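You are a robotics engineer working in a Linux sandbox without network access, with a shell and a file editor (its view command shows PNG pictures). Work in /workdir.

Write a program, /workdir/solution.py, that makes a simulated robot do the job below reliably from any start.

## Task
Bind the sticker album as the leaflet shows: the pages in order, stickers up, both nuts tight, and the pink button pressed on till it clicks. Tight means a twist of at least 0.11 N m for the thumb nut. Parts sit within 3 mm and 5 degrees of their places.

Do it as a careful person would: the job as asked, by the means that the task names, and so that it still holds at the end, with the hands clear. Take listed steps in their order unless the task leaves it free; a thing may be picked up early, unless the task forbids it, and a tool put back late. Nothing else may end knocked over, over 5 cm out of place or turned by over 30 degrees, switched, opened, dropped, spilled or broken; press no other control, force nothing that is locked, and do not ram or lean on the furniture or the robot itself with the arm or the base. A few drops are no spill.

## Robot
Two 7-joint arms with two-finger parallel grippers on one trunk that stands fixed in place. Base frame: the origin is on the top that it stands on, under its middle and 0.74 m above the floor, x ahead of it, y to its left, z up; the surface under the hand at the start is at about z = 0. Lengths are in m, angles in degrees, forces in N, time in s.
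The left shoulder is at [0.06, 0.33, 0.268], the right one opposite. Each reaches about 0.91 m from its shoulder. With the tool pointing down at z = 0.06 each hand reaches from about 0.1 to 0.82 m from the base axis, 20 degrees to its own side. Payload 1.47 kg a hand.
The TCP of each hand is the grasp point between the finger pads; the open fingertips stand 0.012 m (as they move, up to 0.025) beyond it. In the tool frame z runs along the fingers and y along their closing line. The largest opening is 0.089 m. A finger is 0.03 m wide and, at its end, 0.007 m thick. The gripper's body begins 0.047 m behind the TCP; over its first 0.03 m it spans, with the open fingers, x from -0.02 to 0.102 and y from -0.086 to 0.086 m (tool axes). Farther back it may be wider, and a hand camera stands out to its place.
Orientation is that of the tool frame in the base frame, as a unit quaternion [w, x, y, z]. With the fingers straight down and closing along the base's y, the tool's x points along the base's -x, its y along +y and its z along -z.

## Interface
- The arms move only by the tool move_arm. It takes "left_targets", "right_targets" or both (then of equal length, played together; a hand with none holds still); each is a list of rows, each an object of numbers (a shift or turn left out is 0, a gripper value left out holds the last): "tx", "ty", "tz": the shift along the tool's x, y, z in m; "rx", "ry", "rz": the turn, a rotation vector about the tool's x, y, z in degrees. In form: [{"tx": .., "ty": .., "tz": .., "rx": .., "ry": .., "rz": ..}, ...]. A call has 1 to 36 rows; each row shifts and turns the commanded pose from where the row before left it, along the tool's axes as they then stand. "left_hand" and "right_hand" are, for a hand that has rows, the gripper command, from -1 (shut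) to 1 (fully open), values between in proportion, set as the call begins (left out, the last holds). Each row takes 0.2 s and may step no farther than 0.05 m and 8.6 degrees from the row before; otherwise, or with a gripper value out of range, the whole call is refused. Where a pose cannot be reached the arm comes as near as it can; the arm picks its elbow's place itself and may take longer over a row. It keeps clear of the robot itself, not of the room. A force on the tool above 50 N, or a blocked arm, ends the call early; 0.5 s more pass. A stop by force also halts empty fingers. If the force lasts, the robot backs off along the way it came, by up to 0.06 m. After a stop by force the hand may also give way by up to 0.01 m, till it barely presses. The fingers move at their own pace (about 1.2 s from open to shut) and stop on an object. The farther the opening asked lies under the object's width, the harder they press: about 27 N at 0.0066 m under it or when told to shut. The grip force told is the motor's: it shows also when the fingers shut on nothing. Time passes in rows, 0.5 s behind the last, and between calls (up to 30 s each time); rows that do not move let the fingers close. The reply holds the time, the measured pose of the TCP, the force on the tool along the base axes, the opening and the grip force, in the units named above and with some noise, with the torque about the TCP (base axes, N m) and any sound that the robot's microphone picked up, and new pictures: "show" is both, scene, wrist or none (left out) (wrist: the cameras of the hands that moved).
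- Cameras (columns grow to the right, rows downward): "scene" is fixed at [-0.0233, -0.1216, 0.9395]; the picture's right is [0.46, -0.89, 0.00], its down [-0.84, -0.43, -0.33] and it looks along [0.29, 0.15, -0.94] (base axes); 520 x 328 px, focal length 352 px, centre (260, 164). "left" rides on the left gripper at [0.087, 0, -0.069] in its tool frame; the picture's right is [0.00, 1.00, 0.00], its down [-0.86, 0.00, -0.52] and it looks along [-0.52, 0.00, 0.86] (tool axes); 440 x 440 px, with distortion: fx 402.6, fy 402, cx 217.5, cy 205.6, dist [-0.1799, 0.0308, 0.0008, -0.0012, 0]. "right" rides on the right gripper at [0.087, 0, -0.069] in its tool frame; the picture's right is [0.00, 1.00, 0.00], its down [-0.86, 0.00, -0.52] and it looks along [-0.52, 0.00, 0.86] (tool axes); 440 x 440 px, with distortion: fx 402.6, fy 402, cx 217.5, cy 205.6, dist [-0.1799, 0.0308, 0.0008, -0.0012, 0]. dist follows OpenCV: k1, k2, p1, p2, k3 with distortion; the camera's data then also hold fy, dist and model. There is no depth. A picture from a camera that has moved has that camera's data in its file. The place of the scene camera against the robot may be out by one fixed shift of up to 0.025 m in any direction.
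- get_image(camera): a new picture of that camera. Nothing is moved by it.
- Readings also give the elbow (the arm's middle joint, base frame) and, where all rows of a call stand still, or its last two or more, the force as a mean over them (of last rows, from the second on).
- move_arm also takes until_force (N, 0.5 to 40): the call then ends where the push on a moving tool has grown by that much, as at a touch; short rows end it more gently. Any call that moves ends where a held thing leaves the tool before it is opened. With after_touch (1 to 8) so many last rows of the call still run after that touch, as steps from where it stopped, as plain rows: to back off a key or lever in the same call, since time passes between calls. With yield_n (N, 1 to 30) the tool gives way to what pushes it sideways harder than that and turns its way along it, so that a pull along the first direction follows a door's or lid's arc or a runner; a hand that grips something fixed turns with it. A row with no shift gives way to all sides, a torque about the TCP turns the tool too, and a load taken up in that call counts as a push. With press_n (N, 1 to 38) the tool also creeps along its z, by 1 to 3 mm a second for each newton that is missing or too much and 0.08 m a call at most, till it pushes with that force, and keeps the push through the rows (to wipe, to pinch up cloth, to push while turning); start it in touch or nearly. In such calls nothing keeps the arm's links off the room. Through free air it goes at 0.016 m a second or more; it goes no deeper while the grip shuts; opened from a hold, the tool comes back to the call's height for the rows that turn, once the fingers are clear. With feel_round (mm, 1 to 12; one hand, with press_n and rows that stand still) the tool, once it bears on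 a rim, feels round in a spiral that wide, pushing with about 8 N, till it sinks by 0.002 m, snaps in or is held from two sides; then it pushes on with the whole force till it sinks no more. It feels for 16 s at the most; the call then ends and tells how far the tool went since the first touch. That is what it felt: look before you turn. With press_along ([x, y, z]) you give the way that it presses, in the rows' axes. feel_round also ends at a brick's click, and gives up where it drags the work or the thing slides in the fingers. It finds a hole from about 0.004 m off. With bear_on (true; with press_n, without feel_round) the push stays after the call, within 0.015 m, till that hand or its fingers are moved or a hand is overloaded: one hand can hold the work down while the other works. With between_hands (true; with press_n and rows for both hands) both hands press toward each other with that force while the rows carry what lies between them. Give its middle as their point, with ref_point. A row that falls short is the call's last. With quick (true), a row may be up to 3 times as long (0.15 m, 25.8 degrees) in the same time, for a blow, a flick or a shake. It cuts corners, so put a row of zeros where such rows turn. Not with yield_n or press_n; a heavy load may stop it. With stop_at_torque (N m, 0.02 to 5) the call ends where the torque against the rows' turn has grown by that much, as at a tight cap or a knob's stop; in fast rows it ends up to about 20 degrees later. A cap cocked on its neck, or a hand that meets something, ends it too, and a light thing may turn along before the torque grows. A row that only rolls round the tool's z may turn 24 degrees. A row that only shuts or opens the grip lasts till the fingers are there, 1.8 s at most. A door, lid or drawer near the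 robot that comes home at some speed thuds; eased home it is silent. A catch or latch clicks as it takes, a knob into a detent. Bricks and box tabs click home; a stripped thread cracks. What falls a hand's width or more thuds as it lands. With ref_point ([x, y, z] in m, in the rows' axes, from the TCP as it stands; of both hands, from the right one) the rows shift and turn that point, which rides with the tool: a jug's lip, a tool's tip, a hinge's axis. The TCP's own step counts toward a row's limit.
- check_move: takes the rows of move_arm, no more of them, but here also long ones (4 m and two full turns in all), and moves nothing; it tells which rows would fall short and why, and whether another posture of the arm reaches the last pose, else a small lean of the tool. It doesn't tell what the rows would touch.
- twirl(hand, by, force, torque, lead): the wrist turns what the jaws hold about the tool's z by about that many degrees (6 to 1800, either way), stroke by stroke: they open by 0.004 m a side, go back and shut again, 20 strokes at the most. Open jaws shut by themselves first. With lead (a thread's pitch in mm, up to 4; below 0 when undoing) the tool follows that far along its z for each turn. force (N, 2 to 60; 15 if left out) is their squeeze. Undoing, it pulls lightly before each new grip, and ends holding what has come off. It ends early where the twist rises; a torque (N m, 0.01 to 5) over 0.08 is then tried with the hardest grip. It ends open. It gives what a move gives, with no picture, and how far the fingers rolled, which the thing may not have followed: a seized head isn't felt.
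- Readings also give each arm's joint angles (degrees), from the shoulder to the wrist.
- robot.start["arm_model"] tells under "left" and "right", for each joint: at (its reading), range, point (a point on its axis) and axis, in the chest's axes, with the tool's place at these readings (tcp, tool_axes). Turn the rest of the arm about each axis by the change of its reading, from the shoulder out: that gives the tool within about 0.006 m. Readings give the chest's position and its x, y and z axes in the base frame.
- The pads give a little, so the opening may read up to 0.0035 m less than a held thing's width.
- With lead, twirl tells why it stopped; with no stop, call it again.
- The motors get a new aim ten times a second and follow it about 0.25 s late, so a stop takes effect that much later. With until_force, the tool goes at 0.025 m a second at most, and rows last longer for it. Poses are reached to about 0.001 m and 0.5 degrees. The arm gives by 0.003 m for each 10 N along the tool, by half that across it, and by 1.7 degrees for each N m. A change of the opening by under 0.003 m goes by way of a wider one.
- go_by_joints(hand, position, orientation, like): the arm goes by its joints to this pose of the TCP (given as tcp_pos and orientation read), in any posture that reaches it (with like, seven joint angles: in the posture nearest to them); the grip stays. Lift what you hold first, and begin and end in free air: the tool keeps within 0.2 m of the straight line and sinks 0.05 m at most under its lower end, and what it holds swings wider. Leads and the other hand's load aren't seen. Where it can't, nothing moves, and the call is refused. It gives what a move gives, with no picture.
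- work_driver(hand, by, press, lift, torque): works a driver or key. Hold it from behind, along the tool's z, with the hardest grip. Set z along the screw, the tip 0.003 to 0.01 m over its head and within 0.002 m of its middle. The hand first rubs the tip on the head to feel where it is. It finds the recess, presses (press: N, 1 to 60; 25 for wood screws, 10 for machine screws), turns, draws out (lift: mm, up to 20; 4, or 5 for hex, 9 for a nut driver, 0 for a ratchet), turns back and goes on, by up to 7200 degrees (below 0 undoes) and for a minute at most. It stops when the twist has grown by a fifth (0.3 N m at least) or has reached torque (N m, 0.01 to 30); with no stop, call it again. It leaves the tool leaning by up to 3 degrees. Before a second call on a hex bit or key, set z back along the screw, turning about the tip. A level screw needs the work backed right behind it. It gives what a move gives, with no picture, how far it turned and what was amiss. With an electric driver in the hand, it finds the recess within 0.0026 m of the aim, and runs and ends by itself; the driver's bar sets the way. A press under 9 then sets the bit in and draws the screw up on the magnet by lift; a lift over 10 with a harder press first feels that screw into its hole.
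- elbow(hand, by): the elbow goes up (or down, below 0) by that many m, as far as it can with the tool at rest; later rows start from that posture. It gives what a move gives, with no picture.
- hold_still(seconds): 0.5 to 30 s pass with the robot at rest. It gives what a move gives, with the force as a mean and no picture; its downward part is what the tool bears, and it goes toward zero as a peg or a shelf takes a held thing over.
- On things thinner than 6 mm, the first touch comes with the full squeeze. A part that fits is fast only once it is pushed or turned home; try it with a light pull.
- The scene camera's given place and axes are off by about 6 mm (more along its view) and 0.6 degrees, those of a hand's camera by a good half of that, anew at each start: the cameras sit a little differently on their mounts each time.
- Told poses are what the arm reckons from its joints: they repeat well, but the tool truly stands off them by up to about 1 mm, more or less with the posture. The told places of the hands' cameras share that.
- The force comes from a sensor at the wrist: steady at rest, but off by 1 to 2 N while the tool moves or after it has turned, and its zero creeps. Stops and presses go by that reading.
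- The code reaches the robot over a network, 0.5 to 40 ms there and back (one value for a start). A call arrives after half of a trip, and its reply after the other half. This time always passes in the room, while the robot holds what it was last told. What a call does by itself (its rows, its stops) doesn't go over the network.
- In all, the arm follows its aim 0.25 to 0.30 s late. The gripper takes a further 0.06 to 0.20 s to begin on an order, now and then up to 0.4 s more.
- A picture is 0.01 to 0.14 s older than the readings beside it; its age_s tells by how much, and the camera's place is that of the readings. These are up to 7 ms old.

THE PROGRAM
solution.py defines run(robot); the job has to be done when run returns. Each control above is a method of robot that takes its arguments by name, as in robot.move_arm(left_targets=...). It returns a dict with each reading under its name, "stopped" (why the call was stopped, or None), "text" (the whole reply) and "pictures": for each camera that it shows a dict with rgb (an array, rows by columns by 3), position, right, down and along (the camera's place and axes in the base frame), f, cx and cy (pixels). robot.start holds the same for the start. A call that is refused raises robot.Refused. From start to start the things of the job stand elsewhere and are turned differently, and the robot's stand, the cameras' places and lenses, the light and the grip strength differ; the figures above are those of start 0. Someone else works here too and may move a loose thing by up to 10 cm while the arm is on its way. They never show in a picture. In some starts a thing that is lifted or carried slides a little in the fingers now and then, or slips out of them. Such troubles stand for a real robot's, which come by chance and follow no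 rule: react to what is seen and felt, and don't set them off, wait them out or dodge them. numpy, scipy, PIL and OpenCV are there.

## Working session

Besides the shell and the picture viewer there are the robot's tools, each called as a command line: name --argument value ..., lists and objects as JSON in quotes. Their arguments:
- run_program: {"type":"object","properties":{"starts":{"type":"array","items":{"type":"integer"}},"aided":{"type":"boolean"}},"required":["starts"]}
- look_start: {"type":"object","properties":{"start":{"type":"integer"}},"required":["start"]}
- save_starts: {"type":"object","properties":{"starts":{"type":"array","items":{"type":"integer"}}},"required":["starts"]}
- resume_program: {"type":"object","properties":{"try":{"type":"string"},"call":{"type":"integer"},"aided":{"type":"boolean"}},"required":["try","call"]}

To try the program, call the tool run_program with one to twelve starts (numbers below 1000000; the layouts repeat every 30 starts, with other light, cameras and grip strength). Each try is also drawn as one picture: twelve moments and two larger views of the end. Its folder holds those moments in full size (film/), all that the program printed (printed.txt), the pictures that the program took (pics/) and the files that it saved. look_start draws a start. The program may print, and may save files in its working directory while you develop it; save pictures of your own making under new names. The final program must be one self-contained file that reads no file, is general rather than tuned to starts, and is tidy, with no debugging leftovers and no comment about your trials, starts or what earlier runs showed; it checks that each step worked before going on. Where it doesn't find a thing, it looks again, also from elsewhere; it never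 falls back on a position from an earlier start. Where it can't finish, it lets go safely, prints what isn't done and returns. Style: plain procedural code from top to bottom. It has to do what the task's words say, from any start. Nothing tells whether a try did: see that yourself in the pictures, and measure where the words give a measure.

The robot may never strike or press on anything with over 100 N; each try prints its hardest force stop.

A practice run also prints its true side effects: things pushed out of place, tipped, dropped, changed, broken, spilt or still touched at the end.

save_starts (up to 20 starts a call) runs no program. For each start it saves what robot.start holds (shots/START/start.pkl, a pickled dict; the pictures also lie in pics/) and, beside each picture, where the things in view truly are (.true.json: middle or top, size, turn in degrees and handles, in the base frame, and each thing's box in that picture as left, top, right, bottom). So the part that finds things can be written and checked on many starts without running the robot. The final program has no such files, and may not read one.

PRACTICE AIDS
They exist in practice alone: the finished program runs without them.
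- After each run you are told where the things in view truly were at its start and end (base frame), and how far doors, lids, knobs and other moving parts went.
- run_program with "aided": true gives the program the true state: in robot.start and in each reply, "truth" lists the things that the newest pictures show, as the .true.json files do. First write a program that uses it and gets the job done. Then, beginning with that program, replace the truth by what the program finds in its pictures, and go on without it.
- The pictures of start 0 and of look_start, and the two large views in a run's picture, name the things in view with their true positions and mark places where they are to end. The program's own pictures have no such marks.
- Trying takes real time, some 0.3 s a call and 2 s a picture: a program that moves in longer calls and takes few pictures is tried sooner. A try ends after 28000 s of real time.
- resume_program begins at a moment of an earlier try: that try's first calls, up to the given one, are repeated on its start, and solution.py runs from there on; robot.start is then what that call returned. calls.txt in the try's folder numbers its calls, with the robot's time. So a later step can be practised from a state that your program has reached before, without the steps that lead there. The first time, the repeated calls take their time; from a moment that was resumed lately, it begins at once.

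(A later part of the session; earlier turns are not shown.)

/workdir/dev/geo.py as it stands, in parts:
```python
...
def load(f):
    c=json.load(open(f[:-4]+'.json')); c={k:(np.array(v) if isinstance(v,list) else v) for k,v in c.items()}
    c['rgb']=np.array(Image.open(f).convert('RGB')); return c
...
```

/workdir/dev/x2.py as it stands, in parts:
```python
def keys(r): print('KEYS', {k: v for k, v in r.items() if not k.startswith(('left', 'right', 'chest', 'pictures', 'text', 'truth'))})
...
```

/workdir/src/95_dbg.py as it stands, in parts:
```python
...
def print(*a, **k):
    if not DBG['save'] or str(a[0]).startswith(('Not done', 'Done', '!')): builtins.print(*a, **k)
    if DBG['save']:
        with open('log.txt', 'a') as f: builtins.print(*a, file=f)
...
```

```bash
cd /workdir; cat src/40_small.py src/50_round.py src/60_fasten.py src/90_run.py src/95_dbg.py
```

```text
# ---------------------------------------------------------------- seeing nuts and button

def round_patches(pic, name, z):
    """The patches that could be a nut or the button at about this height, with their places."""
    found = []
    for contour in patches(pic, name):
        (u, v), radius = cv2.minEnclosingCircle(contour)
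        place = on_plane(pic, [[u, v]], z)[0]
        size = 2 * radius * apply(inverse(camera(pic)), place)[2] / pic['f']
        fill = cv2.contourArea(cv2.convexHull(contour)) / (np.pi * radius ** 2)
        if 0.015 < size < 0.034 and fill > 0.5:
            found.append((place, contour))
    return found


def spot_rounds(pic, name):
    """Rough places of the loose things in a picture that look like a nut or the button."""
    found, eye = [], camera(pic)[:3, 3]
    for place, _ in round_patches(pic, name, BOARD_Z + HEIGHT[name] / 2):
        if not floor_at(place):
            place = eye + (place - eye) * (eye[2] - HEIGHT[name] / 2) / (eye[2] - place[2])
        fixed = any(np.linalg.norm(np.cross(unit(place - eye), done - eye)) < 0.009
                    for done in S['fixed'])
        if on_table(place, 0.015) and not fixed:
            found.append(place)
    return found


def round_frame(middle, axis):
    """A round part's frame: in its middle, z pointing from its bore to its cap."""
    turn = np.cross([0, 0, 1], unit(axis))
    return frame(middle, rot(unit(turn + [1e-9, 0, 0]) * np.radians(slant(unit(axis)))))


def ring(radius, z, count=24):
    angles = np.linspace(0, 2 * np.pi, count, endpoint=False)
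    return np.c_[radius * np.cos(angles), radius * np.sin(angles), np.full(count, z)]


def extents(ways, basis):
    """How far a bundle of rays reaches to each side of the basis's last axis."""
    local = ways @ basis
    return (local[:, :2] / local[:, 2:] @ ring(1, 0)[:, :2].T).max(0)


def bore_evidence(pic, name, pose):
    """Above zero where the end that is in view looks as it should: dark in the middle for the
    bore's end, plain for the cap."""
    facing = pose[:3, 2] @ unit(camera(pic)[:3, 3] - pose[:3, 3])
    z = np.sign(facing) * HEIGHT[name] / 2
    middle, around = (sample(pic['hsv'], project(pic, apply(pose, ring(radius, z))))[:, 0, 2]
                      for radius in (0.0012, 0.0055))
    darkness = np.clip(0.72 - np.median(middle) / np.percentile(around, 25), -0.25, 0.25) * 4
    return -darkness * np.sign(facing) * np.clip(2.5 * abs(facing) - 0.4, 0, 1)


def fit_round(pics, name, place):
    """The pose of a nut or the button from its silhouettes in pictures from several sides, or
    None."""
    views = []
    for pic in pics:
        near = [(np.linalg.norm(at - place), contour)
                for at, contour in round_patches(pic, name, place[2])]
        distance, contour = min(near, key=lambda item: item[0], default=(1, None))
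        if distance < 0.025:
            ways = rays(pic, contour)
            basis = round_frame(place, ways.mean(0))[:3, :3]
            views.append((pic, camera(pic)[:3, 3], basis, extents(ways, basis)))
    if len(views) < 2:
        return None
    body = np.vstack([ring(radius, z - HEIGHT[name] / 2) for radius, z in PROFILE[name]])

    def pose_at(start, x):
        return nudge(start, np.r_[x[:5], 0])

    def misses(x, start):
        points = apply(pose_at(start, x), body)
        return np.concatenate([(extents(points - eye, basis) - seen) * np.linalg.norm(place - eye)
                               for _, eye, basis, seen in views]) + x[5]

    def penalised(x, start):
        return np.r_[softened(misses(x, start) / 0.00025), x[5] / 0.0001]

    across = np.vstack([basis[:, :2].T for _, _, basis, _ in views])
    offsets = np.concatenate([eye @ basis[:, :2] for _, eye, basis, _ in views])
    middle = np.linalg.lstsq(across, offsets, rcond=None)[0]
    found = []
    for axis in np.vstack([[[0, 0, 1], [0, 0, -1]], ring(1, 0.6, 5), -ring(1, 0.6, 5)]):
        start = round_frame(middle, axis)
        best = least_squares(penalised, np.zeros(6), x_scale=[0.001] * 3 + [0.2, 0.2, 0.0003],
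                             args=(start,), max_nfev=15)
        pose = pose_at(start, best.x)
        evidence = sum(bore_evidence(pic, name, pose) for pic, *_ in views)
        found.append((best.cost - 4 * evidence, np.median(np.abs(misses(best.x, start))), pose))
    cost, error, pose = min(found, key=lambda item: item[0])
    print('ROUND', name, [p['n'] for p, *_ in views], (pose[:3, 3] * 1000).round(1), 'tilt %.0f to %.0f' % (slant(pose[:3, 2]), heading(pose[:3, 2])), 'err %.2f cost %.1f' % (error * 1000, cost), 'next', min([(round(c, 1), round(slant(p[:3, 2]))) for c, e, p in found if p[:3, 2] @ pose[:3, 2] < 0.9], default=None), [round(float(bore_evidence(p, name, pose)), 1) for p, *_ in views])  #DBG
    return pose if error < 0.0006 and np.linalg.norm(pose[:3, 3] - place) < 0.04 else None


def close_views(hand, place):
    """Tool poses from which a place is seen from close by, round about."""
    toward = heading(shoulder(hand) - place[:2])
    for turn in (0, 45, -45, 90, -90, 135, -135):
        for back, up in ((0, 0.065), (0.05, 0.065), (0.1, 0.09)):
            pose = tool_pose(place + [0, 0, up], toward + turn) @ frame([back, 0, 0])
            if clearance(pose, FULL_GAP, 0.01) > 0.008 and reaches(hand, pose):
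                yield pose
                break


def measure_round(name, place):
    """Looks at a round part from three sides. Gives the hand and the part's pose, or Nones."""
    for hand in hands_for(place):
        pics = []
        for pose in close_views(hand, place):
            set_gap(hand, FULL_GAP)
            if travel(hand, pose):
                pics.append(look(hand))
                if not any(np.linalg.norm(at - place) < 0.03
                           for at, _ in round_patches(pics[0], name, place[2])):
                    return None, None
            if len(pics) >= 3:
                part = fit_round(pics, name, place)
                if part is not None or len(pics) > 3:
                    break
        else:
            part = fit_round(pics, name, place)
        if part is not None:
            S['others'] = [at for pic in pics for kind in HEIGHT for at in spot_rounds(pic, kind)
                           if np.linalg.norm(at[:2] - part[:2, 3]) > 0.015]
            return hand, part
    return None, None


# ---------------------------------------------------------------- handling nuts and button

def body_low(name, pose):
    """The height of a round part's lowest point."""
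    rims = [ring(radius, z - HEIGHT[name] / 2) for radius, z in PROFILE[name]]
    return apply(pose, np.vstack(rims))[:, 2].min()


def round_grips(name, part):
    """The ways to grip a round part without meeting anything, as a cost, the tool's yaw and lean,
    the tool's pose and the part's width between the fingers."""
    axis, middle = part[:3, 2], part[:3, 3]
    for yaw in wrap(heading(axis) + np.arange(0, 360, 15)):
        skew = abs(axis @ rot_z(yaw)[:, 1])
        if 0.27 < skew < 0.96:
            continue
        width = DIAMETER[name] if skew < 0.5 else HEIGHT[name]
        tip = tip_depth(width)
        for lean in (0, 15, -15, 25, -25, -40):
            for offset in (0, -0.004, 0.004, -0.009, 0.009):
                take = tool_pose(middle, yaw, lean) @ frame([-offset, 0, 0.008 - tip])
                take = shifted(take, [0, 0, max(0, 0.001 - clearance(take, width + 0.009))])
                x, _, z = apply(inverse(take), middle + np.outer([-0.004, 0, 0.004], axis)).T
                cover = np.clip(np.minimum(tip - z, FINGER_HALF - np.abs(x)), -0.002, 0.005).mean()
                if cover > 0.0015:
                    crowded = clearance(take, width + 0.009, 0.005) < 0
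                    cost = (abs(lean) / 100 + 250 * (0.005 - cover) + 2 * min(skew, 1.1 - skew)
                            + 10 * abs(offset) + 0.3 * crowded)
                    yield cost, yaw, lean, take, width


def righting_cost(name, held, lean):
    """How much is left to do once a held part is let go on the board with the tool at this lean.
    Tilted by less than half a right angle it settles upright."""
    pose = tool_pose([0, 0, 0], 0, lean)
    tips = apply(pose, grid([-FINGER_HALF, FINGER_HALF], [0]) + [0, 0, tip_depth(0.02)])[:, 2].min()
    fall = max(0, body_low(name, pose @ held) - tips)
    left = np.interp(slant((pose @ held)[:3, 2]), (0, 30, 45, 60, 75, 100, 118, 130, 180),
                     (0, 0.5, 2, 4.5, 4, 4, 6, 8, 8))
    return left + abs(lean) / 200 + 150 * fall + 5 * (fall > 0.006)


def free_place(hand, lean, near):
    """A tool pose of this lean over a free part of the board, or None."""
    spots = apply(frame([*S['middle'][:2], BOARD_Z]), grid(np.linspace(-0.1, 0.1, 5), [-0.13, 0.13]))
    for spot in sorted(spots, key=lambda spot: np.linalg.norm(spot - near)):
        if any(np.linalg.norm(spot - other) < 0.055 for other in S['others']):
            continue
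        for turn in (0, 30, -30, 60, -60):
            pose = tool_pose(spot, heading(shoulder(hand) - spot[:2]) + turn, lean)
            pose = pose @ frame([0, 0, -tip_depth(0.02)])
            pose = shifted(pose, [0, 0, FINGER_HALF * abs(pose[2, 0])])
            if (clearance(pose, 0.04, 0.01) > -0.003
                    and posture(hand, [at_height(pose, 0.08), pose]) is not None):
                return pose
    return None


def round_plans(seer, name, part, pin):
    """Yields ways to move a round part, the best first: hand, grip, width, and where it is to be
    laid down; None there means that it can go straight on its pin."""
    options = []
    for cost, yaw, lean, take, width in round_grips(name, part):
        held = inverse(take) @ part
        direct = slant(part[:3, 2]) < 1 and lean == 0 and abs(held[0, 3]) < 0.001
        for hand in SIDE:
            base = cost + 0.5 * (hand != seer) + abs(wrist_roll(hand, take)) / 500
            if direct:
                options.append((base - 5, hand, yaw, lean, None, take, width))
            options += [(base + righting_cost(name, held, put), hand, yaw, lean, put, take, width)
                        for put in (25, 15, 0, -15, -25, -40, -52, -65)]
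    tried, places = set(), {}
    for cost, hand, yaw, lean, put, take, width in sorted(options, key=lambda option: option[0]):
        if (hand, put) not in places:
            places[hand, put] = (pin_pose(hand, name, pin) if put is None
                                 else free_place(hand, put, part[:3, 3]))
        if places[hand, put] is None or (hand, yaw, lean) in tried:
            continue
        tried.add((hand, yaw, lean))
        if reaches(hand, take):
            print('PLAN', name, '%.2f' % cost, hand, 'yaw %.0f lean' % yaw, lean, 'put', put, 'held', (apply(inverse(take), part[:3, 3]) * 1000).round(1), 'left %.0f' % slant((places[hand, put] @ inverse(take) @ part)[:3, 2]))  #DBG
            yield hand, take, width, None if put is None else places[hand, put]


def pin_pose(hand, name, pin):
    """The upright tool's pose with the TCP on the tip of a post or the stud."""
    yaw = 90 * SIDE[hand] if name == 'nut' else 180
    pose = S['album'][hand] @ tool_pose(pin, yaw)
    return pose if reaches(hand, pose) else None


def grip_round(hand, part, take, width):
    """Picks a round part up from the hovering pose. Gives its pose in the hand, or None."""
    settle(hand, shifted(take, [0, 0, 0.018]))
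    if feel(hand, take, 3, 0.002):
        glide(hand, shifted(S['aim'][hand], [0, 0, 0.0007]))
    if tool(hand)[2, 3] < take[2, 3] + 0.004:
        set_gap(hand, width - 0.01)
        if holds(hand) and abs(gap(hand) - width + 0.001) < 0.0035:
            held = inverse(tool(hand)) @ part
            axis = held[:3, 2] * ([1, 0, 1] if abs(held[1, 2]) < 0.5 else [0, 1, 0])
            rise(hand, tool(hand)[2, 3] + 0.012, 0.004)
            return round_frame(held[:3, 3] * [1, 0, 1], axis)
        set_gap(hand, width + 0.009)
    rise(hand, 0.09)
    return None


def carry_low(hand, pose):
    """Takes a round part to a pose, no higher than the things on the way ask for."""
    start = S['aim'][hand]
    way = (pose[:3, 3] - start[:3, 3]) * [1, 1, 0]
    out = shifted(start, way * min(0.4, 0.05 / max(np.linalg.norm(way), 0.01)))
    poses = [start] + line(hand, start, out, 0.02) + line(hand, out, pose, 0.02)
    needs = [p[2, 3] + np.clip(0.012 - clearance(p, 0.02, 0.012), 0, 0.06) for p in poses]
    heights = [max(need - 0.01 * max(0, abs(i - j) - 1) for j, need in enumerate(needs))
               for i in range(len(poses))]
    rise(hand, heights[0], 0.01)
    if holds(hand):
        follow(hand, [at_height(p, z) for p, z in zip(poses[1:], heights[1:])])
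    end = at_height(pose, heights[-1])
    return holds(hand) and (is_at(hand, end) or travel(hand, end)) and holds(hand)


def lay_down(hand):
    """Lowers what the hand holds till it touches, and lets go."""
    if holds(hand):
        now = S['aim'][hand]
        feel(hand, shifted(now, [0, 0, -0.005 - max(0, tips_height(hand, now))]), 3, 0.002)
        set_gap(hand, gap(hand) + 0.012)
    rise(hand, tool(hand)[2, 3] + 0.03, 0.006)


def fetch_round(name, pin):
    """Brings a nut or the button upright over its pin. One that is tipped over, or lies where no
    upright grip fits, is first laid on a free part of the board. Gives the hand and the part's
    pose in it."""
    last = []
    for _ in range(12):
        seer = None
        for place in chain(last, sightings(lambda pic: spot_rounds(pic, name))):
            seer, part = measure_round(name, place)
            if seer:
                break
        if seer is None:
            break
        if min(slant(part[:3, 2]), slant(-part[:3, 2])) < 14:
            part = round_frame(part[:3, 3], part[:3, 2] * [0, 0, 1])
        S['leaflet'] = max(S['leaflet'], part[0, 3] - S['middle'][0] + 0.008)
        last = [part[:3, 3]]
        for hand, take, width, put in round_plans(seer, name, part, pin):
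            shift = S['album'][hand][:3, 3] - S['album'][seer][:3, 3]
            set_gap(hand, width + 0.009)
            if travel(hand, shifted(take, shift + [0, 0, 0.045]), [take]):
                break
        else:
            break
        held = grip_round(hand, shifted(part, shift), shifted(take, shift), width)
        if held is None:
            continue
        if put is None:
            if carry_low(hand, shifted(pin_pose(hand, name, pin), [0, 0, 0.04])):
                return hand, held
        elif carry_low(hand, put):
            last = [apply(put, held[:3, 3]) * [1, 1, 0] + [0, 0, BOARD_Z + 0.007]]
        lay_down(hand)
        glance(hand)
    raise Trouble(f'a {name} could not be picked up')


# ---------------------------------------------------------------- fastening nuts and button

def set_on_pin(hand, name, pin, held):
    """Feels for a pin with the held part's bore, at the likeliest spot each time, till a light
    pull tells that it has taken. Gives the upright tool's pose over the pin, or None."""
    bore = apply(held, [0, 0, -HEIGHT[name] / 2])
    over = pin_pose(hand, name, pin) @ frame(-bore)
    spots = grid(*[np.linspace(-0.004, 0.004, 33)] * 2)
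    odds = np.exp(-0.5 * (np.linalg.norm(spots, axis=1) / 0.0015) ** 2)
    free = force(hand)
    for _ in range(16):
        aim = shifted(over, spots[odds.argmax()])
        settle(hand, shifted(aim, [0, 0, 0.008]))
        if not (holds(hand) and feel(hand, shifted(aim, [0, 0, -0.012]), 6, 0.001) and holds(hand)):
            break
        touch, push = S['aim'][hand], force(hand) - free
        away = (spots + over[:3, 3] - tool(hand)[:3, 3]) * [1, 1, 0]
        glide(hand, shifted(touch, [0, 0, 0.0025]))
        print('TAP', name, spots[odds.argmax()] * 1000, 'sunk %.1f' % ((over[2, 3] - touch[2, 3]) * 1000), push, force(hand) - free)  #DBG
        if (force(hand) - free)[2] < -0.8:
            feel(hand, touch, 3, 0.001)
            return tool(hand) @ frame(bore * [1, 1, 0])
        rise(hand, over[2, 3] + 0.008, 0.004)
        odds *= 1 - 0.95 * np.exp(-(np.linalg.norm(away, axis=1) / 0.0011) ** 4)
        odds *= 1.2 + np.tanh(away @ push / 0.001)
    return None


def put_on_pin(name, pin):
    """Fetches a nut or the button and leaves it on its pin. Gives the hand, still around it, and
    the tool's pose over the pin."""
    for _ in range(5):
        hand, held = fetch_round(name, pin)
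        pose = set_on_pin(hand, name, pin, held)
        if pose is not None:
            set_gap(hand, DIAMETER[name] + 0.009)
            return hand, tool_pose(pose[:3, 3], tool_yaw(pose))
        put = free_place(hand, 0, S['middle'])
        if holds(hand) and put is not None:
            carry_low(hand, put)
        lay_down(hand)
        glance(hand)
    raise Trouble(f'a {name} would not take on its pin')


def is_home(hand, pose, top, push):
    """Presses on a part with shut fingertips and tells whether its top is at the right height."""
    pose = at_height(pose, top + tip_depth(0))
    rise(hand, pose[2, 3] + 0.012, 0.01)
    glide(hand, shifted(pose, [0, 0, 0.012]))
    set_gap(hand, 0)
    touched = feel(hand, shifted(pose, [0, 0, -0.006]), push, 0.001)
    miss = tool(hand)[2, 3] - pose[2, 3]
    print('HOME', touched, '%.1f' % (miss * 1000), S['clicked'])  #DBG
    rise(hand, 0.1)
    return touched and -0.003 < miss < 0.0015


def screw_nut(y):
    """Puts a thumb nut on a post and turns it down till it is tight."""
    hand, pose = put_on_pin('nut', [POST_X, y, POST_HEIGHT])
    bar = seat(hand, 'bar')[2, 3]
    pose = at_height(pose, bar + 0.0035 + tip_depth(DIAMETER['nut']))
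    tight = False
    for _ in range(8):
        settle(hand, pose)
        reply = note(hand, S['robot'].twirl(hand=hand, by=720, torque=NUT_TORQUE, lead=NUT_PITCH))
        tight = 'rose to the torque' in (reply['stopped'] or '')
        if tight:
            break
    if not (is_home(hand, pose, bar + HEIGHT['nut'], 3) and tight):
        raise Trouble('a nut is not tight on the bar')
    S['fixed'].append(np.r_[pose[:2, 3], bar + HEIGHT['nut'] / 2])


def press_button():
    """Presses the button on the cover's stud till it has clicked."""
    hand, pose = put_on_pin('button', [STUD_X, STUD_Y, stack_height('bar') + STUD_HEIGHT])
    top = seat(hand, 'cover')[2, 3] + HEIGHT['button']
    if not any(is_home(hand, pose, top, push) and S['clicked'] for push in (6, 12, 20)):
        raise Trouble('the button has not clicked on')


# ---------------------------------------------------------------- the job

def begin(robot):
    S.clear()
    S.update(robot=robot, reading=robot.start, views=[], home={}, others=[], fixed=[],
             leaflet=LEAFLET_FOOT, clicked=False, mount={hand: np.zeros(7) for hand in SIDE},
             white={hand: np.ones(3, np.float32) for hand in SIDE})
    S['aim'] = {hand: tool(hand) for hand in SIDE}


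def run(robot):
    begin(robot)
    left_to_do = list(FLATS) + ['first nut', 'second nut', 'button']
    try:
        find_album()
        for hand in SIDE:
            if not (calibrate(hand) or calibrate(hand)):
                raise Trouble("the album's back could not be measured")
        dbg_state('cal')  #DBG
        for name in FLATS:
            bind_flat(name)
            left_to_do.pop(0)
        dbg_state()  #DBG
        for y in (-POST_Y, POST_Y):
            screw_nut(y)
            left_to_do.pop(0)
            dbg_state('nut%+.0f' % (y * 1000))  #DBG
        press_button()
        print('Done: the album is bound.')
    except (Trouble, robot.Refused) as trouble:
        print(f'Not done: {", ".join(left_to_do)} ({trouble})')
    for hand in SIDE:
        if holds(hand):
            lay_down(hand)
    for hand in SIDE:
        park(hand)
import sys, pickle  #DBG
np.set_printoptions(precision=2, suppress=True, linewidth=200)
import builtins, os
def print(*a, **k):
    if not DBG['save'] or str(a[0]).startswith(('Not done', 'Done', '!')): builtins.print(*a, **k)
    if DBG['save']:
        with open('log.txt', 'a') as f: builtins.print(*a, file=f)
DBG = dict(n=0, calls=0, save=True)
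def fmt(T):
    return '[%.1f %.1f %.1f | %.1f %.1f %.1f]' % (*(T[:3, 3] * 1000), *np.degrees([np.arcsin(np.clip(-T[1, 2], -1, 1)), np.arcsin(np.clip(T[0, 2], -1, 1))]), heading(T[:3, 0]))
def dbg_call(hand, r, aim):
    DBG['calls'] += 1
    f = sys._getframe(2); names = []
    while f and len(names) < 4:
        if f.f_code.co_name not in ('follow', 'glide'): names.append(f.f_code.co_name)
        f = f.f_back
    T = tool(hand)
    extra = [l for l in r['text'].split('\n') if not any(l.startswith(k) for k in ('clock', 'left_', 'right_', 'chest', 'stops so', 'hardest', 'left joints allow', 'right joints allow', 'pictures'))]
    print('  .%d %.0fs %s %s [%.1f %.1f %.1f] y%.0f s%.0f' % (DBG['calls'], r['clock'], hand[0], '<'.join(names[:2]), *(T[:3, 3] * 1000), tool_yaw(T), slant(-T[:3, 2])), 'e', None if aim is None else ((T[:3, 3] - aim[:3, 3]) * 1000).round(1), 'F', r[hand + '_wrist_force'], 'g%.1f/%.0f' % (gap(hand) * 1000, r[hand + '_gripper_force']), 'el%.2f' % r[hand + '_elbow'][1], 'J4,7=%.0f,%.0f' % (r[hand + '_joint angles'][3], r[hand + '_joint angles'][6]), ' ; '.join(extra)[:400])
def dbg_pic(pic):
    if 'n' in pic: return
    DBG['n'] += 1; pic['n'] = DBG['n']
    if DBG['save']:
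        print('  PIC', pic['n'])
        pickle.dump({k: v for k, v in pic.items() if k not in ('smooth', 'hsv')} | dict(S={k: S.get(k) for k in ('mount', 'album', 'middle', 'white')}), open('p%03d.pkl' % pic['n'], 'wb'))
def dbg_draw(pic, tag, model, found):
    im = cv2.resize(pic['rgb'], None, fx=2, fy=2, interpolation=cv2.INTER_CUBIC)
    for pts, col in ((found, (255, 0, 255)), (model, (0, 255, 0))):
        for p in pts: cv2.circle(im, tuple(np.round((p * 2 + 0.5) * 8).astype(int).tolist()), 8, col, -1, cv2.LINE_AA, 3)
    cv2.putText(im, tag, (5, 870), 0, 0.7, (255, 255, 0), 2)
    DBG['last'] = im
    if DBG['save']: cv2.imwrite('f%03d.jpg' % pic['n'], im[..., ::-1])
def dbg_fit(pic, name, pose, edges, score):
    print('  FIT', pic['n'], name, fmt(pose), '%.2f' % score, edges[3])
    dbg_draw(pic, '%s %.2f' % (name, score), project(pic, apply(pose, edges[0])), edges[1])
def dbg_state(tag=''):
    print('STATE', tag, 'at call', DBG['calls'])
    pickle.dump({k: v for k, v in S.items() if k not in ('robot', 'views', 'reading')} | dict(clock=S['reading']['clock']), open('state%s.pkl' % tag, 'wb'))
```

```bash
cd /workdir; ls dev runs; cat dev/res.py dev/x3.py dev/lg.sh dev/ed.py dev/off.py dev/t5.py dev/t3.py; python3 dev/lay.py
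```

```text
dev:
col.py
crops.py
e1.py
e2.py
e3.py
ed.py
geo.py
k.py
lay.py
lg.sh
lib.py
m.py
mont.py
off.py
r1.py
res.py
t1.py
t2.py
t3.py
t4.py
t5.py
vis0.py
vis1.py
vis2.py
w.py
x1.py
x2.py
x3.py
z.py

runs:
002_start1
004_start0
005_start0
006_start0
007_start0
008_start0
009_start0
010_start14
010_start6
010_start8
010_start9
011_start14
011_start20
011_start23
011_start25
011_start6
011_start9
012_start14
012_start23
012_start25
012_start6
012_start9
013_start14
014_start14
015_start14
016_start14
017_start14
018_start14
019_start14
020_start15
020_start17
020_start20
020_start23
020_start25
020_start27
020_start29
020_start6
020_start8
020_start9
def resume(robot):
    import glob
    begin(robot)
    for f in sorted(glob.glob('/workdir/runs/*/state*.pkl'), reverse=True):
        old = pickle.load(open(f, 'rb'))
        if abs(old.get('clock', -9) - robot.start['clock']) < 0.11:
            old.pop('aim'); S.update(old); print('RESUME', f); return
    raise RuntimeError('no state')
def truth(tag=''):
    for t in S['reading'].get('truth', []):
        if any(k in t['name'] for k in ('nut', 'button', 'bar')): print('TRUE', tag, t)
def run(robot):
    resume(robot)
    try:
        for y in (-POST_Y, POST_Y)[len(S['fixed']):]:
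            screw_nut(y)
            dbg_state('nut%+.0f' % (y * 1000))
        press_button()
        print('Done: the album is bound.')
    except Trouble as trouble:
        print('Not done:', trouble)
    for hand in SIDE:
        park(hand)
#!/bin/bash
# short log
grep -v "^  PIC\|^  FIT\|^HELD\|^SEAT.*True\|^touch\|^CAL" /workdir/runs/$1*/log.txt | awk '!/^  \./ || /heard|left the tool|out of reach|above 50|blocked|rolled|would|short/' | sed 's/stopped in row \([0-9]*\) ([a-z]* hand): the force on the tool changed.*/TOUCH/; s/np.float64//g' | cut -c1-${2:-210}
import sys,re
def sub(f,a,b,n=1):
    p='/workdir/src/'+f; s=open(p).read()
    assert s.count(a)>=1,('missing',a[:60]); assert n==0 or s.count(a)==n,('count',s.count(a),a[:60])
    open(p,'w').write(s.replace(a,b))
def setfn(f,name,text):
    p='/workdir/src/'+f; s=open(p).read()
    m=re.search(r'^def %s\(.*?(?=^\S|\Z)'%name,s,re.S|re.M); assert m,name
    tail=re.search(r'\n*$',m.group(0)).group(0)
    open(p,'w').write(s[:m.start()]+(text.strip('\n')+tail if text.strip() else '')+s[m.end():])
import sys,pickle,types,json,glob; sys.path.insert(0,'/workdir')
import numpy as np, cv2
from PIL import Image
src=''.join(open(f).read() for f in sorted(glob.glob('/workdir/src/*.py')))
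exec(src); DBG['save']=False
def fake(s):
    d=pickle.load(open(f'/workdir/shots/{s%30}/start.pkl','rb')); begin(types.SimpleNamespace(start=d)); return d
def getpic(run,n):
    p=pickle.load(open(glob.glob(f'/workdir/runs/{run}*/p{n:03d}.pkl')[0],'rb'))
    S.update({k:v for k,v in p.pop('S').items() if v is not None})
    return prepare(p,p['hand'],p['tool'],p['gap'])
from off import *
fake(27)
for tag,hand,p,yaw in (('ok','right',(224.4,-180,34),-90),('ok','right',(274.6,-231,34),-90),('ok','right',(274,-181,34),-90),('ok','right',(224,-214,110),-90),('BAD','right',(224.5,-231,54),-90),('BAD','right',(224.5,-228,54),-90),('edge','right',(224.5,-264,110),-90),('ok','left',(225,200,34),90),('ok','left',(275,352,34),90),('ok','left',(275,303,34),90),('ok','left',(262,258,34),99),('','right',(324,-264,34),-90),('','right',(207,-39,34),-90),('','left',(207,111,34),90),('','right',(274,-314,34),-90)):
    pose=tool_pose(np.divide(p,1000),yaw); b=azimuth(hand,pose[:3,3]); out=[]
    for f in 0.6*b+np.array([-30,-20,-10,0,10,20,30]):
        j=joints_for(hand,pose,f)
        out.append('   --    ' if j is None else '%3.0f/%5.2f'%(j[3],arm_at(hand,j)[1][3][1]))
    print('%-4s'%tag,hand[0],p,'r=%.3f'%np.linalg.norm(pose[:2,3]-shoulder(hand)),' '.join(out))
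exec(open('/workdir/dev/off.py').read())
import time
for s in map(int,sys.argv[1:]) if sys.argv[1:] else range(30):
    fake(s); T={}
    for c in ['scene','left','right']:
        for x in json.load(open(f'shots/{s}/pics/000_{c}.true.json'))['things']: T[(x['name'],tuple(x['centre']))]=x
    t=list(T.values()); b=np.array([x for x in t if 'board' in x['name']][0]['centre'])
    S['middle']=np.r_[b[:2],0.0127]; S['album']=dict.fromkeys(SIDE,frame(S['middle']))
    S['home']={i:frame(S['middle']+[x,y,0]) for i,(x,y) in enumerate([(x,y) for x in (-.097,.003,.103) for y in (-.225,.225)]+[(.11,0),(-.115,0)])}
    R=[x for x in t if 'nut' in x['name'] or 'button' in x['name']]
    for x in R:
        name='nut' if 'nut' in x['name'] else 'button'; p=np.array(x['centre']); 
        if not x['tilt']: p[2]=floor_at(p)+HEIGHT[name]/2
        S['others']=[np.array(y['centre']) for y in R if y is not x]
        h={6:0,9:0,14:135,20:180,23:16,25:4,27:0}.get(s,0)
        part=round_frame(p,rot_z(h)@[np.sin(np.radians(x['tilt'])),0,np.cos(np.radians(x['tilt']))])
        S['leaflet']=max(0.18,p[0]-b[0]+0.008); t0=time.time()
        nv={hd:len(list(close_views(hd,p))) for hd in hands_for(p)}
        pin=[POST_X,POST_Y,POST_HEIGHT] if name=='nut' else [STUD_X,STUD_Y,0.023]
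        import io,contextlib; o=io.StringIO()
        with contextlib.redirect_stdout(o): r=next(round_plans(hands_for(p)[0],name,part,pin),None)
        if r is None or r[3] is not None or max(nv.values())<3: print(s,(p*1000).round(),x['tilt'],list(nv.values()),o.getvalue().strip(),'%.1fs'%(time.time()-t0))
0 [0.322 0.061] page(0,-225,18) page(99,225,18) page(-100,-225,18) page(-101,225,18) page(100,-225,18) page(-1,225,18) cover(110,0,21) bar(-115,0,20) nut(60,117,16) nut(74,320,7) button(6,95,15) back(0,0,27) leaflet(286,-29,133,y-88) L [0.3521, 0.1715, 0.3331] R [0.361, -0.1521, 0.3324]
1 [0.372 0.011] page(0,-225,18) page(99,225,18) page(-100,-225,18) page(-101,225,18) page(100,-225,18) page(-1,225,18) cover(110,0,21) bar(-115,0,20) nut(39,102,16) button(-234,-43,6) back(0,0,27) leaflet(284,11,133,y-92) L [0.3885, 0.0459, 0.3211] R [0.3995, -0.2333, 0.3165]
2 [ 0.372 -0.089] page(0,-225,18) page(99,225,18) page(-100,-225,18) page(-101,225,18) page(100,-225,18) page(-1,225,18) cover(110,0,21) bar(-115,0,20) nut(-176,321,7) nut(146,-133,16) leaflet(285,-55,133,y-92) back(0,0,27) L [0.4996, 0.0017, 0.2851] R [0.3802, -0.4834, 0.3528]
3 [0.322 0.011] nut(135,-93,16) nut(5,-110,16) button(-204,-37,6) leaflet(297,18,133,y-92) L [0.3883, 0.049, 0.3134] R [0.3652, -0.2839, 0.3155]
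4 [0.372 0.061] nut(-45,-96,16) nut(-148,30,16) button(-5,-124,15) L [0.4505, 0.105, 0.2464] R [0.3956, -0.2406, 0.3434]
5 [0.372 0.111] nut(-143,-129,16) button(-174,-249,6) leaflet(286,13,133,y-93) L [0.374, 0.1144, 0.3095] R [0.409, -0.2165, 0.3211]
6 [0.322 0.061] nut(-174,166,7) nut(85,-100,16) button(168,-97,10,t40) leaflet(300,-10,133,y-92) twine(340,-510,35,y90) L [0.3769, 0.1056, 0.3011] R [0.4167, -0.2022, 0.2902]
7 [0.372 0.111] nut(150,-97,16) nut(58,337,7) button(-255,-106,6) leaflet(294,-35,133,y-88) twine(340,-511,35,y90) L [0.4393, 0.143, 0.2509] R [0.4139, -0.207, 0.2638]
8 [0.372 0.111] nut(193,163,7,t180) nut(56,98,16) button(-24,-115,15) leaflet(303,19,133,y-89) twine(340,-510,35,y90) L [0.4188, 0.1961, 0.2955] R [0.4305, -0.1704, 0.2801]
9 [0.372 0.111] nut(-197,83,7) nut(-75,38,16) button(196,-4,9,t90) leaflet(306,-19,133,y-89) twine(340,-510,35,y90) L [0.3923, 0.2458, 0.3532] R [0.441, -0.1403, 0.2495]
10 [0.322 0.011] nut(50,-87,16) nut(-178,-150,7) button(40,107,15) leaflet(292,5,133,y-86) L [0.3878, 0.0539, 0.3417] R [0.3894, -0.2505, 0.3318]
11 [0.372 0.061] nut(-144,98,16) nut(-2,-138,16) button(-71,-71,15) leaflet(290,-28,133,y-94) L [0.3714, 0.1239, 0.3381] R [0.3546, -0.1668, 0.3435]
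12 [0.372 0.061] nut(-236,-117,7) nut(131,88,16) button(126,124,15) leaflet(293,11,133,y-91) L [0.4307, 0.1706, 0.2913] R [0.4209, -0.1929, 0.2712]
13 [0.322 0.061] nut(30,-133,16) nut(-2,133,16) button(124,132,15) leaflet(298,21,133,y-89) twine(340,-511,35,y90) L [0.3806, 0.0899, 0.318] R [0.4181, -0.1973, 0.265]
14 [0.372 0.111] nut(127,-99,16) nut(-161,301,9,t63) button(49,97,15) leaflet(297,-11,133,y-88) twine(340,-510,35,y90) L [0.399, 0.2342, 0.3408] R [0.4275, -0.1777, 0.2654]
15 [0.322 0.061] nut(-232,162,7) nut(-149,141,16) button(36,-374,6) leaflet(287,7,133,y-89) L [0.3879, 0.0546, 0.281] R [0.3689, -0.2796, 0.351]
16 [0.372 0.111] nut(102,-111,16) nut(145,96,16) button(59,-30,15) leaflet(289,-58,133,y-88) twine(340,-510,35,y90) L [0.3669, 0.1367, 0.3298] R [0.4388, -0.1476, 0.2867]
17 [0.322 0.011] nut(-245,107,7) nut(157,266,16) button(-213,-55,6) L [0.3899, 0.0371, 0.3355] R [0.3741, -0.2716, 0.3459]
18 [0.322 0.111] nut(47,-98,16) button(57,6,15) leaflet(299,-101,133,y-91) twine(340,-510,35,y90) L [0.407, 0.2206, 0.2857] R [0.4176, -0.1992, 0.2658]
19 [0.322 0.061] nut(-204,37,7) button(-6,-91,15) leaflet(287,-30,133,y-94) L [0.4467, 0.1208, 0.2692] R [0.3388, -0.1968, 0.3495]
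20 [0.372 0.111] nut(-153,81,16) nut(-211,-22,7) button(-168,-10,10,t42) twine(340,-511,35,y90) L [0.3564, 0.1617, 0.3298] R [0.4467, -0.1206, 0.2554]
21 [0.372 0.061] nut(-105,-124,16) nut(-52,52,16) button(-46,108,15) leaflet(297,56,133,y-89) twine(340,-510,35,y90) L [0.4536, 0.0951, 0.2637] R [0.4249, -0.2688, 0.2715]
22 [0.372 0.011] nut(-223,-150,7) nut(6,-98,16) button(120,-126,15) leaflet(290,63,133,y-87) twine(340,-510,35,y90) L [0.4626, -0.0047, 0.3054] R [0.4178, -0.3324, 0.2575]
23 [0.372 0.061] nut(-29,-125,16) nut(-144,329,7) button(-192,-226,9,t90) leaflet(282,46,133,y-88) L [0.3898, 0.0326, 0.3024] R [0.3918, -0.246, 0.2884]
24 [0.372 0.111] nut(85,-105,16) nut(48,137,16) button(-2,-357,6) leaflet(302,16,133,y-89) twine(340,-511,35,y90) L [0.3746, 0.1135, 0.3024] R [0.4052, -0.2246, 0.3035]
25 [0.372 0.061] nut(181,105,10,t151) nut(-87,133,16) button(-174,99,6) L [0.4412, 0.1394, 0.2725] R [0.4274, -0.1776, 0.284]
26 [0.372 0.111] nut(128,-121,16) nut(-71,29,16) button(-70,-54,15) leaflet(291,84,133,y-89) twine(340,-510,35,y90) L [0.4443, 0.1291, 0.2919] R [0.4313, -0.1681, 0.273]
27 [ 0.322 -0.039] nut(45,-94,16) nut(107,-134,16) button(168,-270,10,t43) leaflet(278,15,133,y-89) twine(340,-511,35,y90) L [0.4616, -0.0319, 0.2912] R [0.4427, -0.4632, 0.2968]
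28 [0.322 0.061] nut(13,-85,16) nut(-141,-114,16) button(24,139,15) leaflet(288,-9,133,y-92) twine(340,-511,35,y90) L [0.3583, 0.1583, 0.3361] R [0.4107, -0.2133, 0.2688]
29 [0.372 0.011] nut(-185,122,7,t180) nut(-140,-108,16) button(63,-347,6) leaflet(297,12,133,y-91) L [0.5604, 0.0242, 0.2591] R [0.3739, -0.272, 0.3095]
```

```bash
cd /workdir; python3 dev/t5.py; grep -n "leant\|blocked\|REFUSED\|above 50" runs/020*/log.txt | cut -c1-420; cat runs/020_start17/printed.txt | head -30
```

```text
ok   r (224.4, -180, 34) r=0.223 174/-0.27 176/-0.30 177/-0.32 178/-0.34 178/-0.36 178/-0.38 178/-0.40
ok   r (274.6, -231, 34) r=0.236 173/-0.26 174/-0.29 175/-0.31 176/-0.33 176/-0.35 176/-0.37 175/-0.39
ok   r (274, -181, 34) r=0.261 169/-0.28 170/-0.30 171/-0.31 171/-0.32 171/-0.34 171/-0.35 171/-0.36
ok   r (224, -214, 110) r=0.201 173/-0.25 175/-0.30 176/-0.35 177/-0.39 177/-0.43 177/-0.47 177/-0.51
BAD  r (224.5, -231, 54) r=0.192 178/-0.23    --        --        --        --        --        --    
BAD  r (224.5, -228, 54) r=0.194 178/-0.23    --        --        --        --        --        --    
edge r (224.5, -264, 110) r=0.177 177/-0.21 179/-0.27    --        --        --        --        --    
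ok   l (225, 200, 34) r=0.210 176/ 0.26 178/ 0.30 179/ 0.32    --        --        --        --    
ok   l (275, 352, 34) r=0.216 178/ 0.24 179/ 0.27    --        --        --     178/ 0.39 177/ 0.42
ok   l (275, 303, 34) r=0.217 177/ 0.24 178/ 0.27    --        --        --     179/ 0.39 178/ 0.42
ok   l (262, 258, 34) r=0.214 177/ 0.24 178/ 0.28    --        --        --        --     179/ 0.42
     r (324, -264, 34) r=0.272 168/-0.28 169/-0.30 169/-0.31 169/-0.33 169/-0.34 169/-0.35 169/-0.36
     r (207, -39, 34) r=0.326 158/-0.29 158/-0.29 158/-0.29 158/-0.29 158/-0.29 158/-0.29 158/-0.29
     l (207, 111, 34) r=0.264 168/ 0.29 169/ 0.31 170/ 0.32 170/ 0.33 170/ 0.33 170/ 0.34 170/ 0.35
     r (274, -314, 34) r=0.215 177/-0.24 179/-0.27    --        --        --     179/-0.39 178/-0.42
runs/020_start17/log.txt:180:  .119 205s r take_flat<bind_flat [227.3 -217.5 110.8] y-91 s0 e None F [0.0, 0.0, 0.2] g88.7/0 el-0.48 J4,7=177,-46 the right forearm leant on something, up to 192 N ; stopped in row 1 (right hand): the arm was blocked (forearm on something outside); the commanded pose is now the measured one
runs/020_start17/log.txt:181:  .120 207s r feel<take_flat [230.1 -220.5 111.3] y-91 s0 e None F [-0.2, 0.0, 0.0] g88.7/0 el-0.48 J4,7=176,-46 the right forearm leant on something, up to 148 N ; stopped in row 1 (right hand): the arm was blocked (forearm on something outside); the commanded pose is now the measured one
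runs/020_start17/log.txt:183:  .122 209s r rise<travel [229.2 -222.0 148.3] y-91 s1 e [-0.9 -1.5 -1.7] F [-0.1, -0.2, 0.3] g88.7/0 el-0.49 J4,7=172,-46 the right forearm leant on something, up to 46 N
runs/020_start17/log.txt:184:  .123 210s r swing<travel [225.2 -213.3 150.1] y-90 s0 e [0.5 0.2 0.1] F [0.0, 0.0, -0.2] g88.7/0 el-0.33 J4,7=171,-78 the right forearm leant on something, up to 45 N
runs/020_start20/log.txt:568:REFUSED it found no way there; nothing moved [195.9 101.0 150.0 | 0.1 40.0 -0.2]
runs/020_start27/log.txt:186:  .125 204s r feel<take_flat [229.5 -228.9 56.0] y-91 s0 e None F [0.2, 0.7, -0.1] g61.6/0 el-0.54 J4,7=179,-25 the right forearm leant on something, up to 341 N ; stopped in row 1 (right hand): the arm was blocked (forearm on something outside); the commanded pose is now the measured one
runs/020_start27/log.txt:188:  .127 206s r rise<take_flat [232.7 -227.9 64.7] y-91 s1 e None F [0.4, 0.8, 0.1] g61.6/0 el-0.55 J4,7=179,-26 the right forearm leant on something, up to 125 N ; stopped in row 2 (right hand): the arm was blocked (forearm on something outside); the commanded pose is now the measured one
runs/020_start27/log.txt:189:  .128 208s r rise<park [232.9 -228.6 67.8] y-91 s1 e None F [0.2, 0.0, 0.1] g61.6/0 el-0.54 J4,7=179,-28 the right forearm leant on something, up to 70 N ; stopped in row 2 (right hand): the arm was blocked (forearm on something outside); the commanded pose is now the measured one
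runs/020_start27/log.txt:220:  .150 252s r feel<take_flat [228.8 -229.3 56.2] y-90 s0 e None F [-0.2, -0.3, -0.8] g61.6/0 el-0.54 J4,7=179,-26 the right forearm leant on something, up to 349 N ; stopped in row 1 (right hand): the arm was blocked (forearm on something outside); the commanded pose is now the measured one
runs/020_start27/log.txt:221:  .151 252s r take_flat<bind_flat [229.8 -226.5 59.9] y-90 s1 e [1.  2.8 1.8] F [0.0, 0.1, 0.0] g61.6/0 el-0.55 J4,7=179,-26 the right forearm leant on something, up to 8 N
runs/020_start27/log.txt:222:  .152 254s r rise<take_flat [230.1 -228.3 63.0] y-90 s1 e None F [0.1, 3.4, 1.9] g61.6/0 el-0.55 J4,7=179,-26 the right forearm leant on something, up to 153 N ; stopped in row 2 (right hand): the arm was blocked (forearm on something outside); the commanded pose is now the measured one
runs/020_start27/log.txt:223:  .153 256s r rise<park [232.9 -228.0 69.3] y-90 s1 e None F [-0.1, 0.4, 0.5] g61.6/0 el-0.55 J4,7=179,-27 the right forearm leant on something, up to 187 N ; stopped in row 2 (right hand): the arm was blocked (forearm on something outside); the commanded pose is now the measured one
runs/020_start9/log.txt:377:REFUSED it found no way there; nothing moved [175.2 194.2 150.0 | -0.0 0.0 -45.0]
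Done: the album is bound.
```

```bash
cd /workdir; python3 - <<'E'
import pickle
d=pickle.load(open('shots/0/start.pkl','rb'))
print(d.keys())
print(d['arm_model']['right'])
print(d['text'])
E
ls runs/020_start17 | head -50; cat runs/020_start17/calls.txt | sed -n 1,12p | cut -c1-250
```

```text
dict_keys(['stopped', 'text', 'clock', 'left_tcp_pos', 'left_orientation', 'left_wrist_force', 'left_torque', 'left_finger_gap', 'left_gripper_force', 'left_joint angles', 'left_elbow', 'right_tcp_pos', 'right_orientation', 'right_wrist_force', 'right_torque', 'right_finger_gap', 'right_gripper_force', 'right_joint angles', 'right_elbow', 'chest position', 'chest axes', 'pictures', 'arm_model'])
{'at': [60.12, -27.81, -22.84, 123.8, -10.51, 82.27, -138.89], 'range': [[-175.0, 175.0], [-116.0, 118.0], [-175.0, 175.0], [-3.0, 181.0], [-175.0, 175.0], [-95.0, 178.0], [-175.0, 175.0]], 'point': [[0.06, -0.33, 0.0], [0.06, -0.33, 0.0], [-0.0081, -0.4485, 0.2592], [0.0309, -0.4216, 0.2818], [0.3036, -0.2023, 0.3111], [0.3036, -0.2023, 0.3111], [0.3608, -0.1523, 0.2141]], 'axis': [[0.0, 0.0, 1.0], [-0.8671, 0.4982, 0.0], [-0.2324, -0.4045, 0.8845], [-0.6281, 0.7568, 0.1811], [0.7464, 0.6517, -0.1348], [-0.6577, 0.7533, 0.0003], [-0.0004, 0.0, -1.0]], 'slides': [False, False, False, False, False, False, False], 'tcp': [0.3607, -0.1523, 0.0643], 'tool_axes': [[-1.0, -0.0002, 0.0004], [-0.0002, 1.0, 0.0], [-0.0004, 0.0, -1.0]]}
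clock: 0.0
left_tcp_pos: [0.3521, 0.1715, 0.3331]
left_orientation: [0.0, -0.001, 1.0, 0.0]
left_wrist_force: [0.0, 0.0, 0.0]
left_torque: [0.0, 0.0, 0.0]
left_finger_gap: 0.0888
left_gripper_force: 0.1
left_joint angles: [61.8, -32.1, -24.7, 126.0, -12.9, 83.9, -138.0]
left_elbow: [0.025, 0.442, 0.542]
right_tcp_pos: [0.361, -0.1521, 0.3324]
right_orientation: [0.0, 0.0, 1.0, 0.0]
right_wrist_force: [0.0, 0.0, 0.0]
right_torque: [0.0, 0.0, 0.0]
right_finger_gap: 0.0888
right_gripper_force: 0.0
right_joint angles: [60.1, -27.8, -22.8, 123.8, -10.5, 82.3, -138.9]
right_elbow: [0.031, -0.4219, 0.55]
chest position: [-0.0001, -0.0001, 0.2679]
chest axes: [[1.0, 0.0004, 0.0], [-0.0004, 1.0, 0.0], [0.0, 0.0, 1.0]]
calls.txt
f002.jpg
f003.jpg
f004.jpg
f005.jpg
f006.jpg
f007.jpg
f008.jpg
f009.jpg
f010.jpg
f011.jpg
f018.jpg
f019.jpg
f020.jpg
f029.jpg
f030.jpg
f031.jpg
f032.jpg
f033.jpg
f034.jpg
f035.jpg
f036.jpg
f037.jpg
f038.jpg
f039.jpg
f040.jpg
f041.jpg
f042.jpg
f043.jpg
f044.jpg
f045.jpg
f046.jpg
f047.jpg
f048.jpg
f049.jpg
f050.jpg
film
film.png
log.txt
p001.pkl
p002.pkl
p003.pkl
p004.pkl
p005.pkl
p006.pkl
p007.pkl
p008.pkl
p009.pkl
p010.pkl
p011.pkl
1 1.9 s go_by_joints
2 2.9 s go_by_joints
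3 3.7 s move_arm
4 4.6 s go_by_joints
5 7.4 s go_by_joints
6 8.2 s move_arm
7 10.6 s move_arm
8 11.4 s move_arm
9 16.2 s move_arm
10 17.0 s move_arm
11 20.0 s move_arm
12 20.8 s move_arm
```

```bash
cd /workdir; python3 - <<'E'
import re,glob,numpy as np
rows=[]
for f in glob.glob('runs/0[0-2]*/log.txt'):
    for l in open(f):
        m=re.match(r'\s+\.(\d+) \S+ ([lr]) (\S+) \[(\S+) (\S+) (\S+)\].* el(\S+) J4,7=(\S+?),(\S+)',l)
        if m: rows.append((f.split('/')[1],m[2],m[3],*[float(m[i]) for i in (4,5,6,7,8)],int(m[1])))
for h in 'rl':
    R=[r for r in rows if r[1]==h]
    for lo,hi in ((0,140),(140,160),(160,166),(166,170),(170,172),(172,174),(174,176),(176,178),(178,182)):
        q=[r for r in R if lo<=r[7]<hi]
        if q:
            e=np.abs([r[6] for r in q]); w=q[int(e.argmax())]
            print(h,lo,hi,len(q),'med %.2f max %.2f'%(np.median(e),e.max()),w)
E
sed -n 176,188p runs/020_start27/log.txt | cut -c1-150; sed -n 172,181p runs/020_start17/log.txt | cut -c1-150
```

```text
r 0 140 2688 med 0.24 max 0.35 ('020_start9', 'r', 'swing<travel', 290.0, -140.1, 300.0, -0.35, 137.0, 49)
r 140 160 413 med 0.31 max 0.36 ('020_start29', 'r', 'rise<travel', 231.9, -96.6, 150.3, -0.36, 158.0, 259)
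r 160 166 131 med 0.32 max 0.34 ('011_start25', 'r', 'swing<travel', 274.2, -165.4, 149.7, -0.34, 161.0, 104)
r 166 170 20 med 0.33 max 0.34 ('020_start27', 'r', 'look<measure_flat', 323.7, -265.7, 110.4, -0.34, 166.0, 56)
r 170 172 33 med 0.31 max 0.33 ('012_start6', 'r', 'travel<take_flat', 224.7, -163.0, 109.9, -0.33, 170.0, 111)
r 172 174 4 med 0.32 max 0.49 ('020_start17', 'r', 'rise<travel', 229.2, -222.0, 148.3, -0.49, 172.0, 122)
r 174 176 10 med 0.31 max 0.48 ('020_start17', 'r', 'take_flat<bind_flat', 229.8, -220.8, 121.8, -0.48, 175.0, 121)
r 176 178 33 med 0.34 max 0.48 ('020_start17', 'r', 'take_flat<bind_flat', 227.3, -217.5, 110.8, -0.48, 177.0, 119)
r 178 182 14 med 0.54 max 0.55 ('020_start27', 'r', 'take_flat<bind_flat', 230.9, -226.7, 60.2, -0.55, 179.0, 126)
l 0 140 2557 med 0.29 max 0.41 ('012_start6', 'l', 'swing<travel', 188.8, 63.5, 299.6, 0.41, 137.0, 47)
l 140 160 2470 med 0.30 max 0.44 ('012_start6', 'l', 'swing<travel', 239.0, 313.8, 300.3, 0.44, 149.0, 53)
l 160 166 223 med 0.33 max 0.40 ('020_start20', 'l', 'swing<travel', 202.2, 99.3, 149.9, 0.4, 161.0, 405)
l 166 170 198 med 0.42 max 0.47 ('020_start17', 'l', 'rise<travel', 127.2, 123.7, 150.3, 0.47, 169.0, 321)
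l 170 172 44 med 0.33 max 0.43 ('020_start20', 'l', 'rise<carry_low', 195.2, 101.2, 102.1, 0.43, 171.0, 424)
l 172 174 29 med 0.33 max 0.35 ('020_start23', 'l', 'travel<take_flat', 269.0, 238.2, 109.9, 0.35, 172.0, 174)
l 174 176 55 med 0.33 max 0.40 ('011_start20', 'l', 'travel<take_flat', 273.8, 341.0, 109.5, 0.4, 174.0, 146)
l 176 178 143 med 0.39 max 0.43 ('020_start17', 'l', 'travel<measure_round', 126.6, 123.9, 71.2, 0.43, 176.0, 318)
l 178 182 172 med 0.35 max 0.47 ('020_start17', 'l', 'travel<fetch_round', 77.4, 118.9, 71.4, 0.47, 178.0, 323)
SEAT orange [-0.2 0.1 -0.8 | 0.2 -0.1 -0.6] 0.98 True
  .119 193s l rise<park [321.6 -48.5 149.8] y90 s0 e [-0.6 -0.1 -0.2] F [0.0, -0.5, -0.5] g88.9/0 el0.28 J4,7=126,-33 
  .120 195s l swing<park [450.8 358.2 379.4] y90 s0 e [ 0.8 -1.1 -0.6] F [-0.1, -0.1, -0.2] g88.9/0 el0.33 J4,7=109,-94 
  .121 198s r swing<travel [224.0 -263.8 149.8] y-91 s0 e [-0.6  0.1 -0.2] F [0.5, 0.3, -0.5] g88.9/0 el-0.27 J4,7=174,-94 
  .122 199s r travel<take_flat [224.0 -263.9 110.0] y-90 s0 e [-0.6 -0.   0. ] F [0.5, 0.1, -0.8] g88.9/0 el-0.33 J4,7=180,-84 
  .123 200s r look<measure_flat [224.0 -263.9 110.1] y-91 s0 e [-0.6 -0.   0.1] F [0.7, 0.3, -0.4] g88.9/0 el-0.33 J4,7=180,-84 
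  PIC 32
  FIT 32 yellow [224.4 -263.6 18.8 | -0.2 0.1 -0.3] 0.89 201
  FIT 32 yellow [224.4 -263.4 19.4 | 0.0 0.0 -0.3] 0.89 201
  .124 202s r take_flat<bind_flat [224.5 -227.6 54.5] y-90 s0 e [-0.1 -0.2  0.4] F [0.5, 0.2, -0.6] g61.6/0 el-0.51 J4,7=181,-31 
  .125 204s r feel<take_flat [229.5 -228.9 56.0] y-91 s0 e None F [0.2, 0.7, -0.1] g61.6/0 el-0.54 J4,7=179,-25 the right forearm leant on something, 
  .126 204s r take_flat<bind_flat [230.9 -226.7 60.2] y-91 s1 e [1.4 2.2 2.3] F [0.3, 0.1, -0.2] g61.6/0 el-0.55 J4,7=179,-25 
  .127 206s r rise<take_flat [232.7 -227.9 64.7] y-91 s1 e None F [0.4, 0.8, 0.1] g61.6/0 el-0.55 J4,7=179,-26 the right forearm leant on something, u
  .114 195s l rise<park [321.6 3.2 150.0] y90 s0 e [-0.1  1.   0. ] F [0.2, 0.0, -0.3] g88.7/0 el0.30 J4,7=135,-41 
  .115 198s l swing<park [449.9 407.0 380.4] y90 s0 e [-0.1 -0.3  0.4] F [0.2, 0.1, -0.1] g88.7/0 el0.33 J4,7=107,-100 
  .116 200s r swing<travel [224.3 -214.0 149.8] y-90 s0 e [ 0.4  0.1 -0.2] F [0.3, -0.1, 0.2] g88.7/0 el-0.25 J4,7=169,-92 
  .117 201s r travel<take_flat [224.1 -214.8 110.1] y-90 s0 e [ 0.2 -0.7  0.1] F [0.2, -0.1, -0.2] g88.7/0 el-0.32 J4,7=175,-82 
  .118 202s r look<measure_flat [224.1 -214.9 110.2] y-90 s0 e [ 0.2 -0.8  0.2] F [0.2, -0.1, 0.0] g88.7/0 el-0.31 J4,7=175,-82 
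  PIC 32
  FIT 32 yellow [224.7 -213.5 19.4 | 0.1 0.1 -0.3] 0.93 201
  FIT 32 yellow [224.7 -213.5 19.4 | 0.0 0.0 -0.3] 0.93 201
  .119 205s r take_flat<bind_flat [227.3 -217.5 110.8] y-91 s0 e None F [0.0, 0.0, 0.2] g88.7/0 el-0.48 J4,7=177,-46 the right forearm leant on someth
  .120 207s r feel<take_flat [230.1 -220.5 111.3] y-91 s0 e None F [-0.2, 0.0, 0.0] g88.7/0 el-0.48 J4,7=176,-46 the right forearm leant on something,
```

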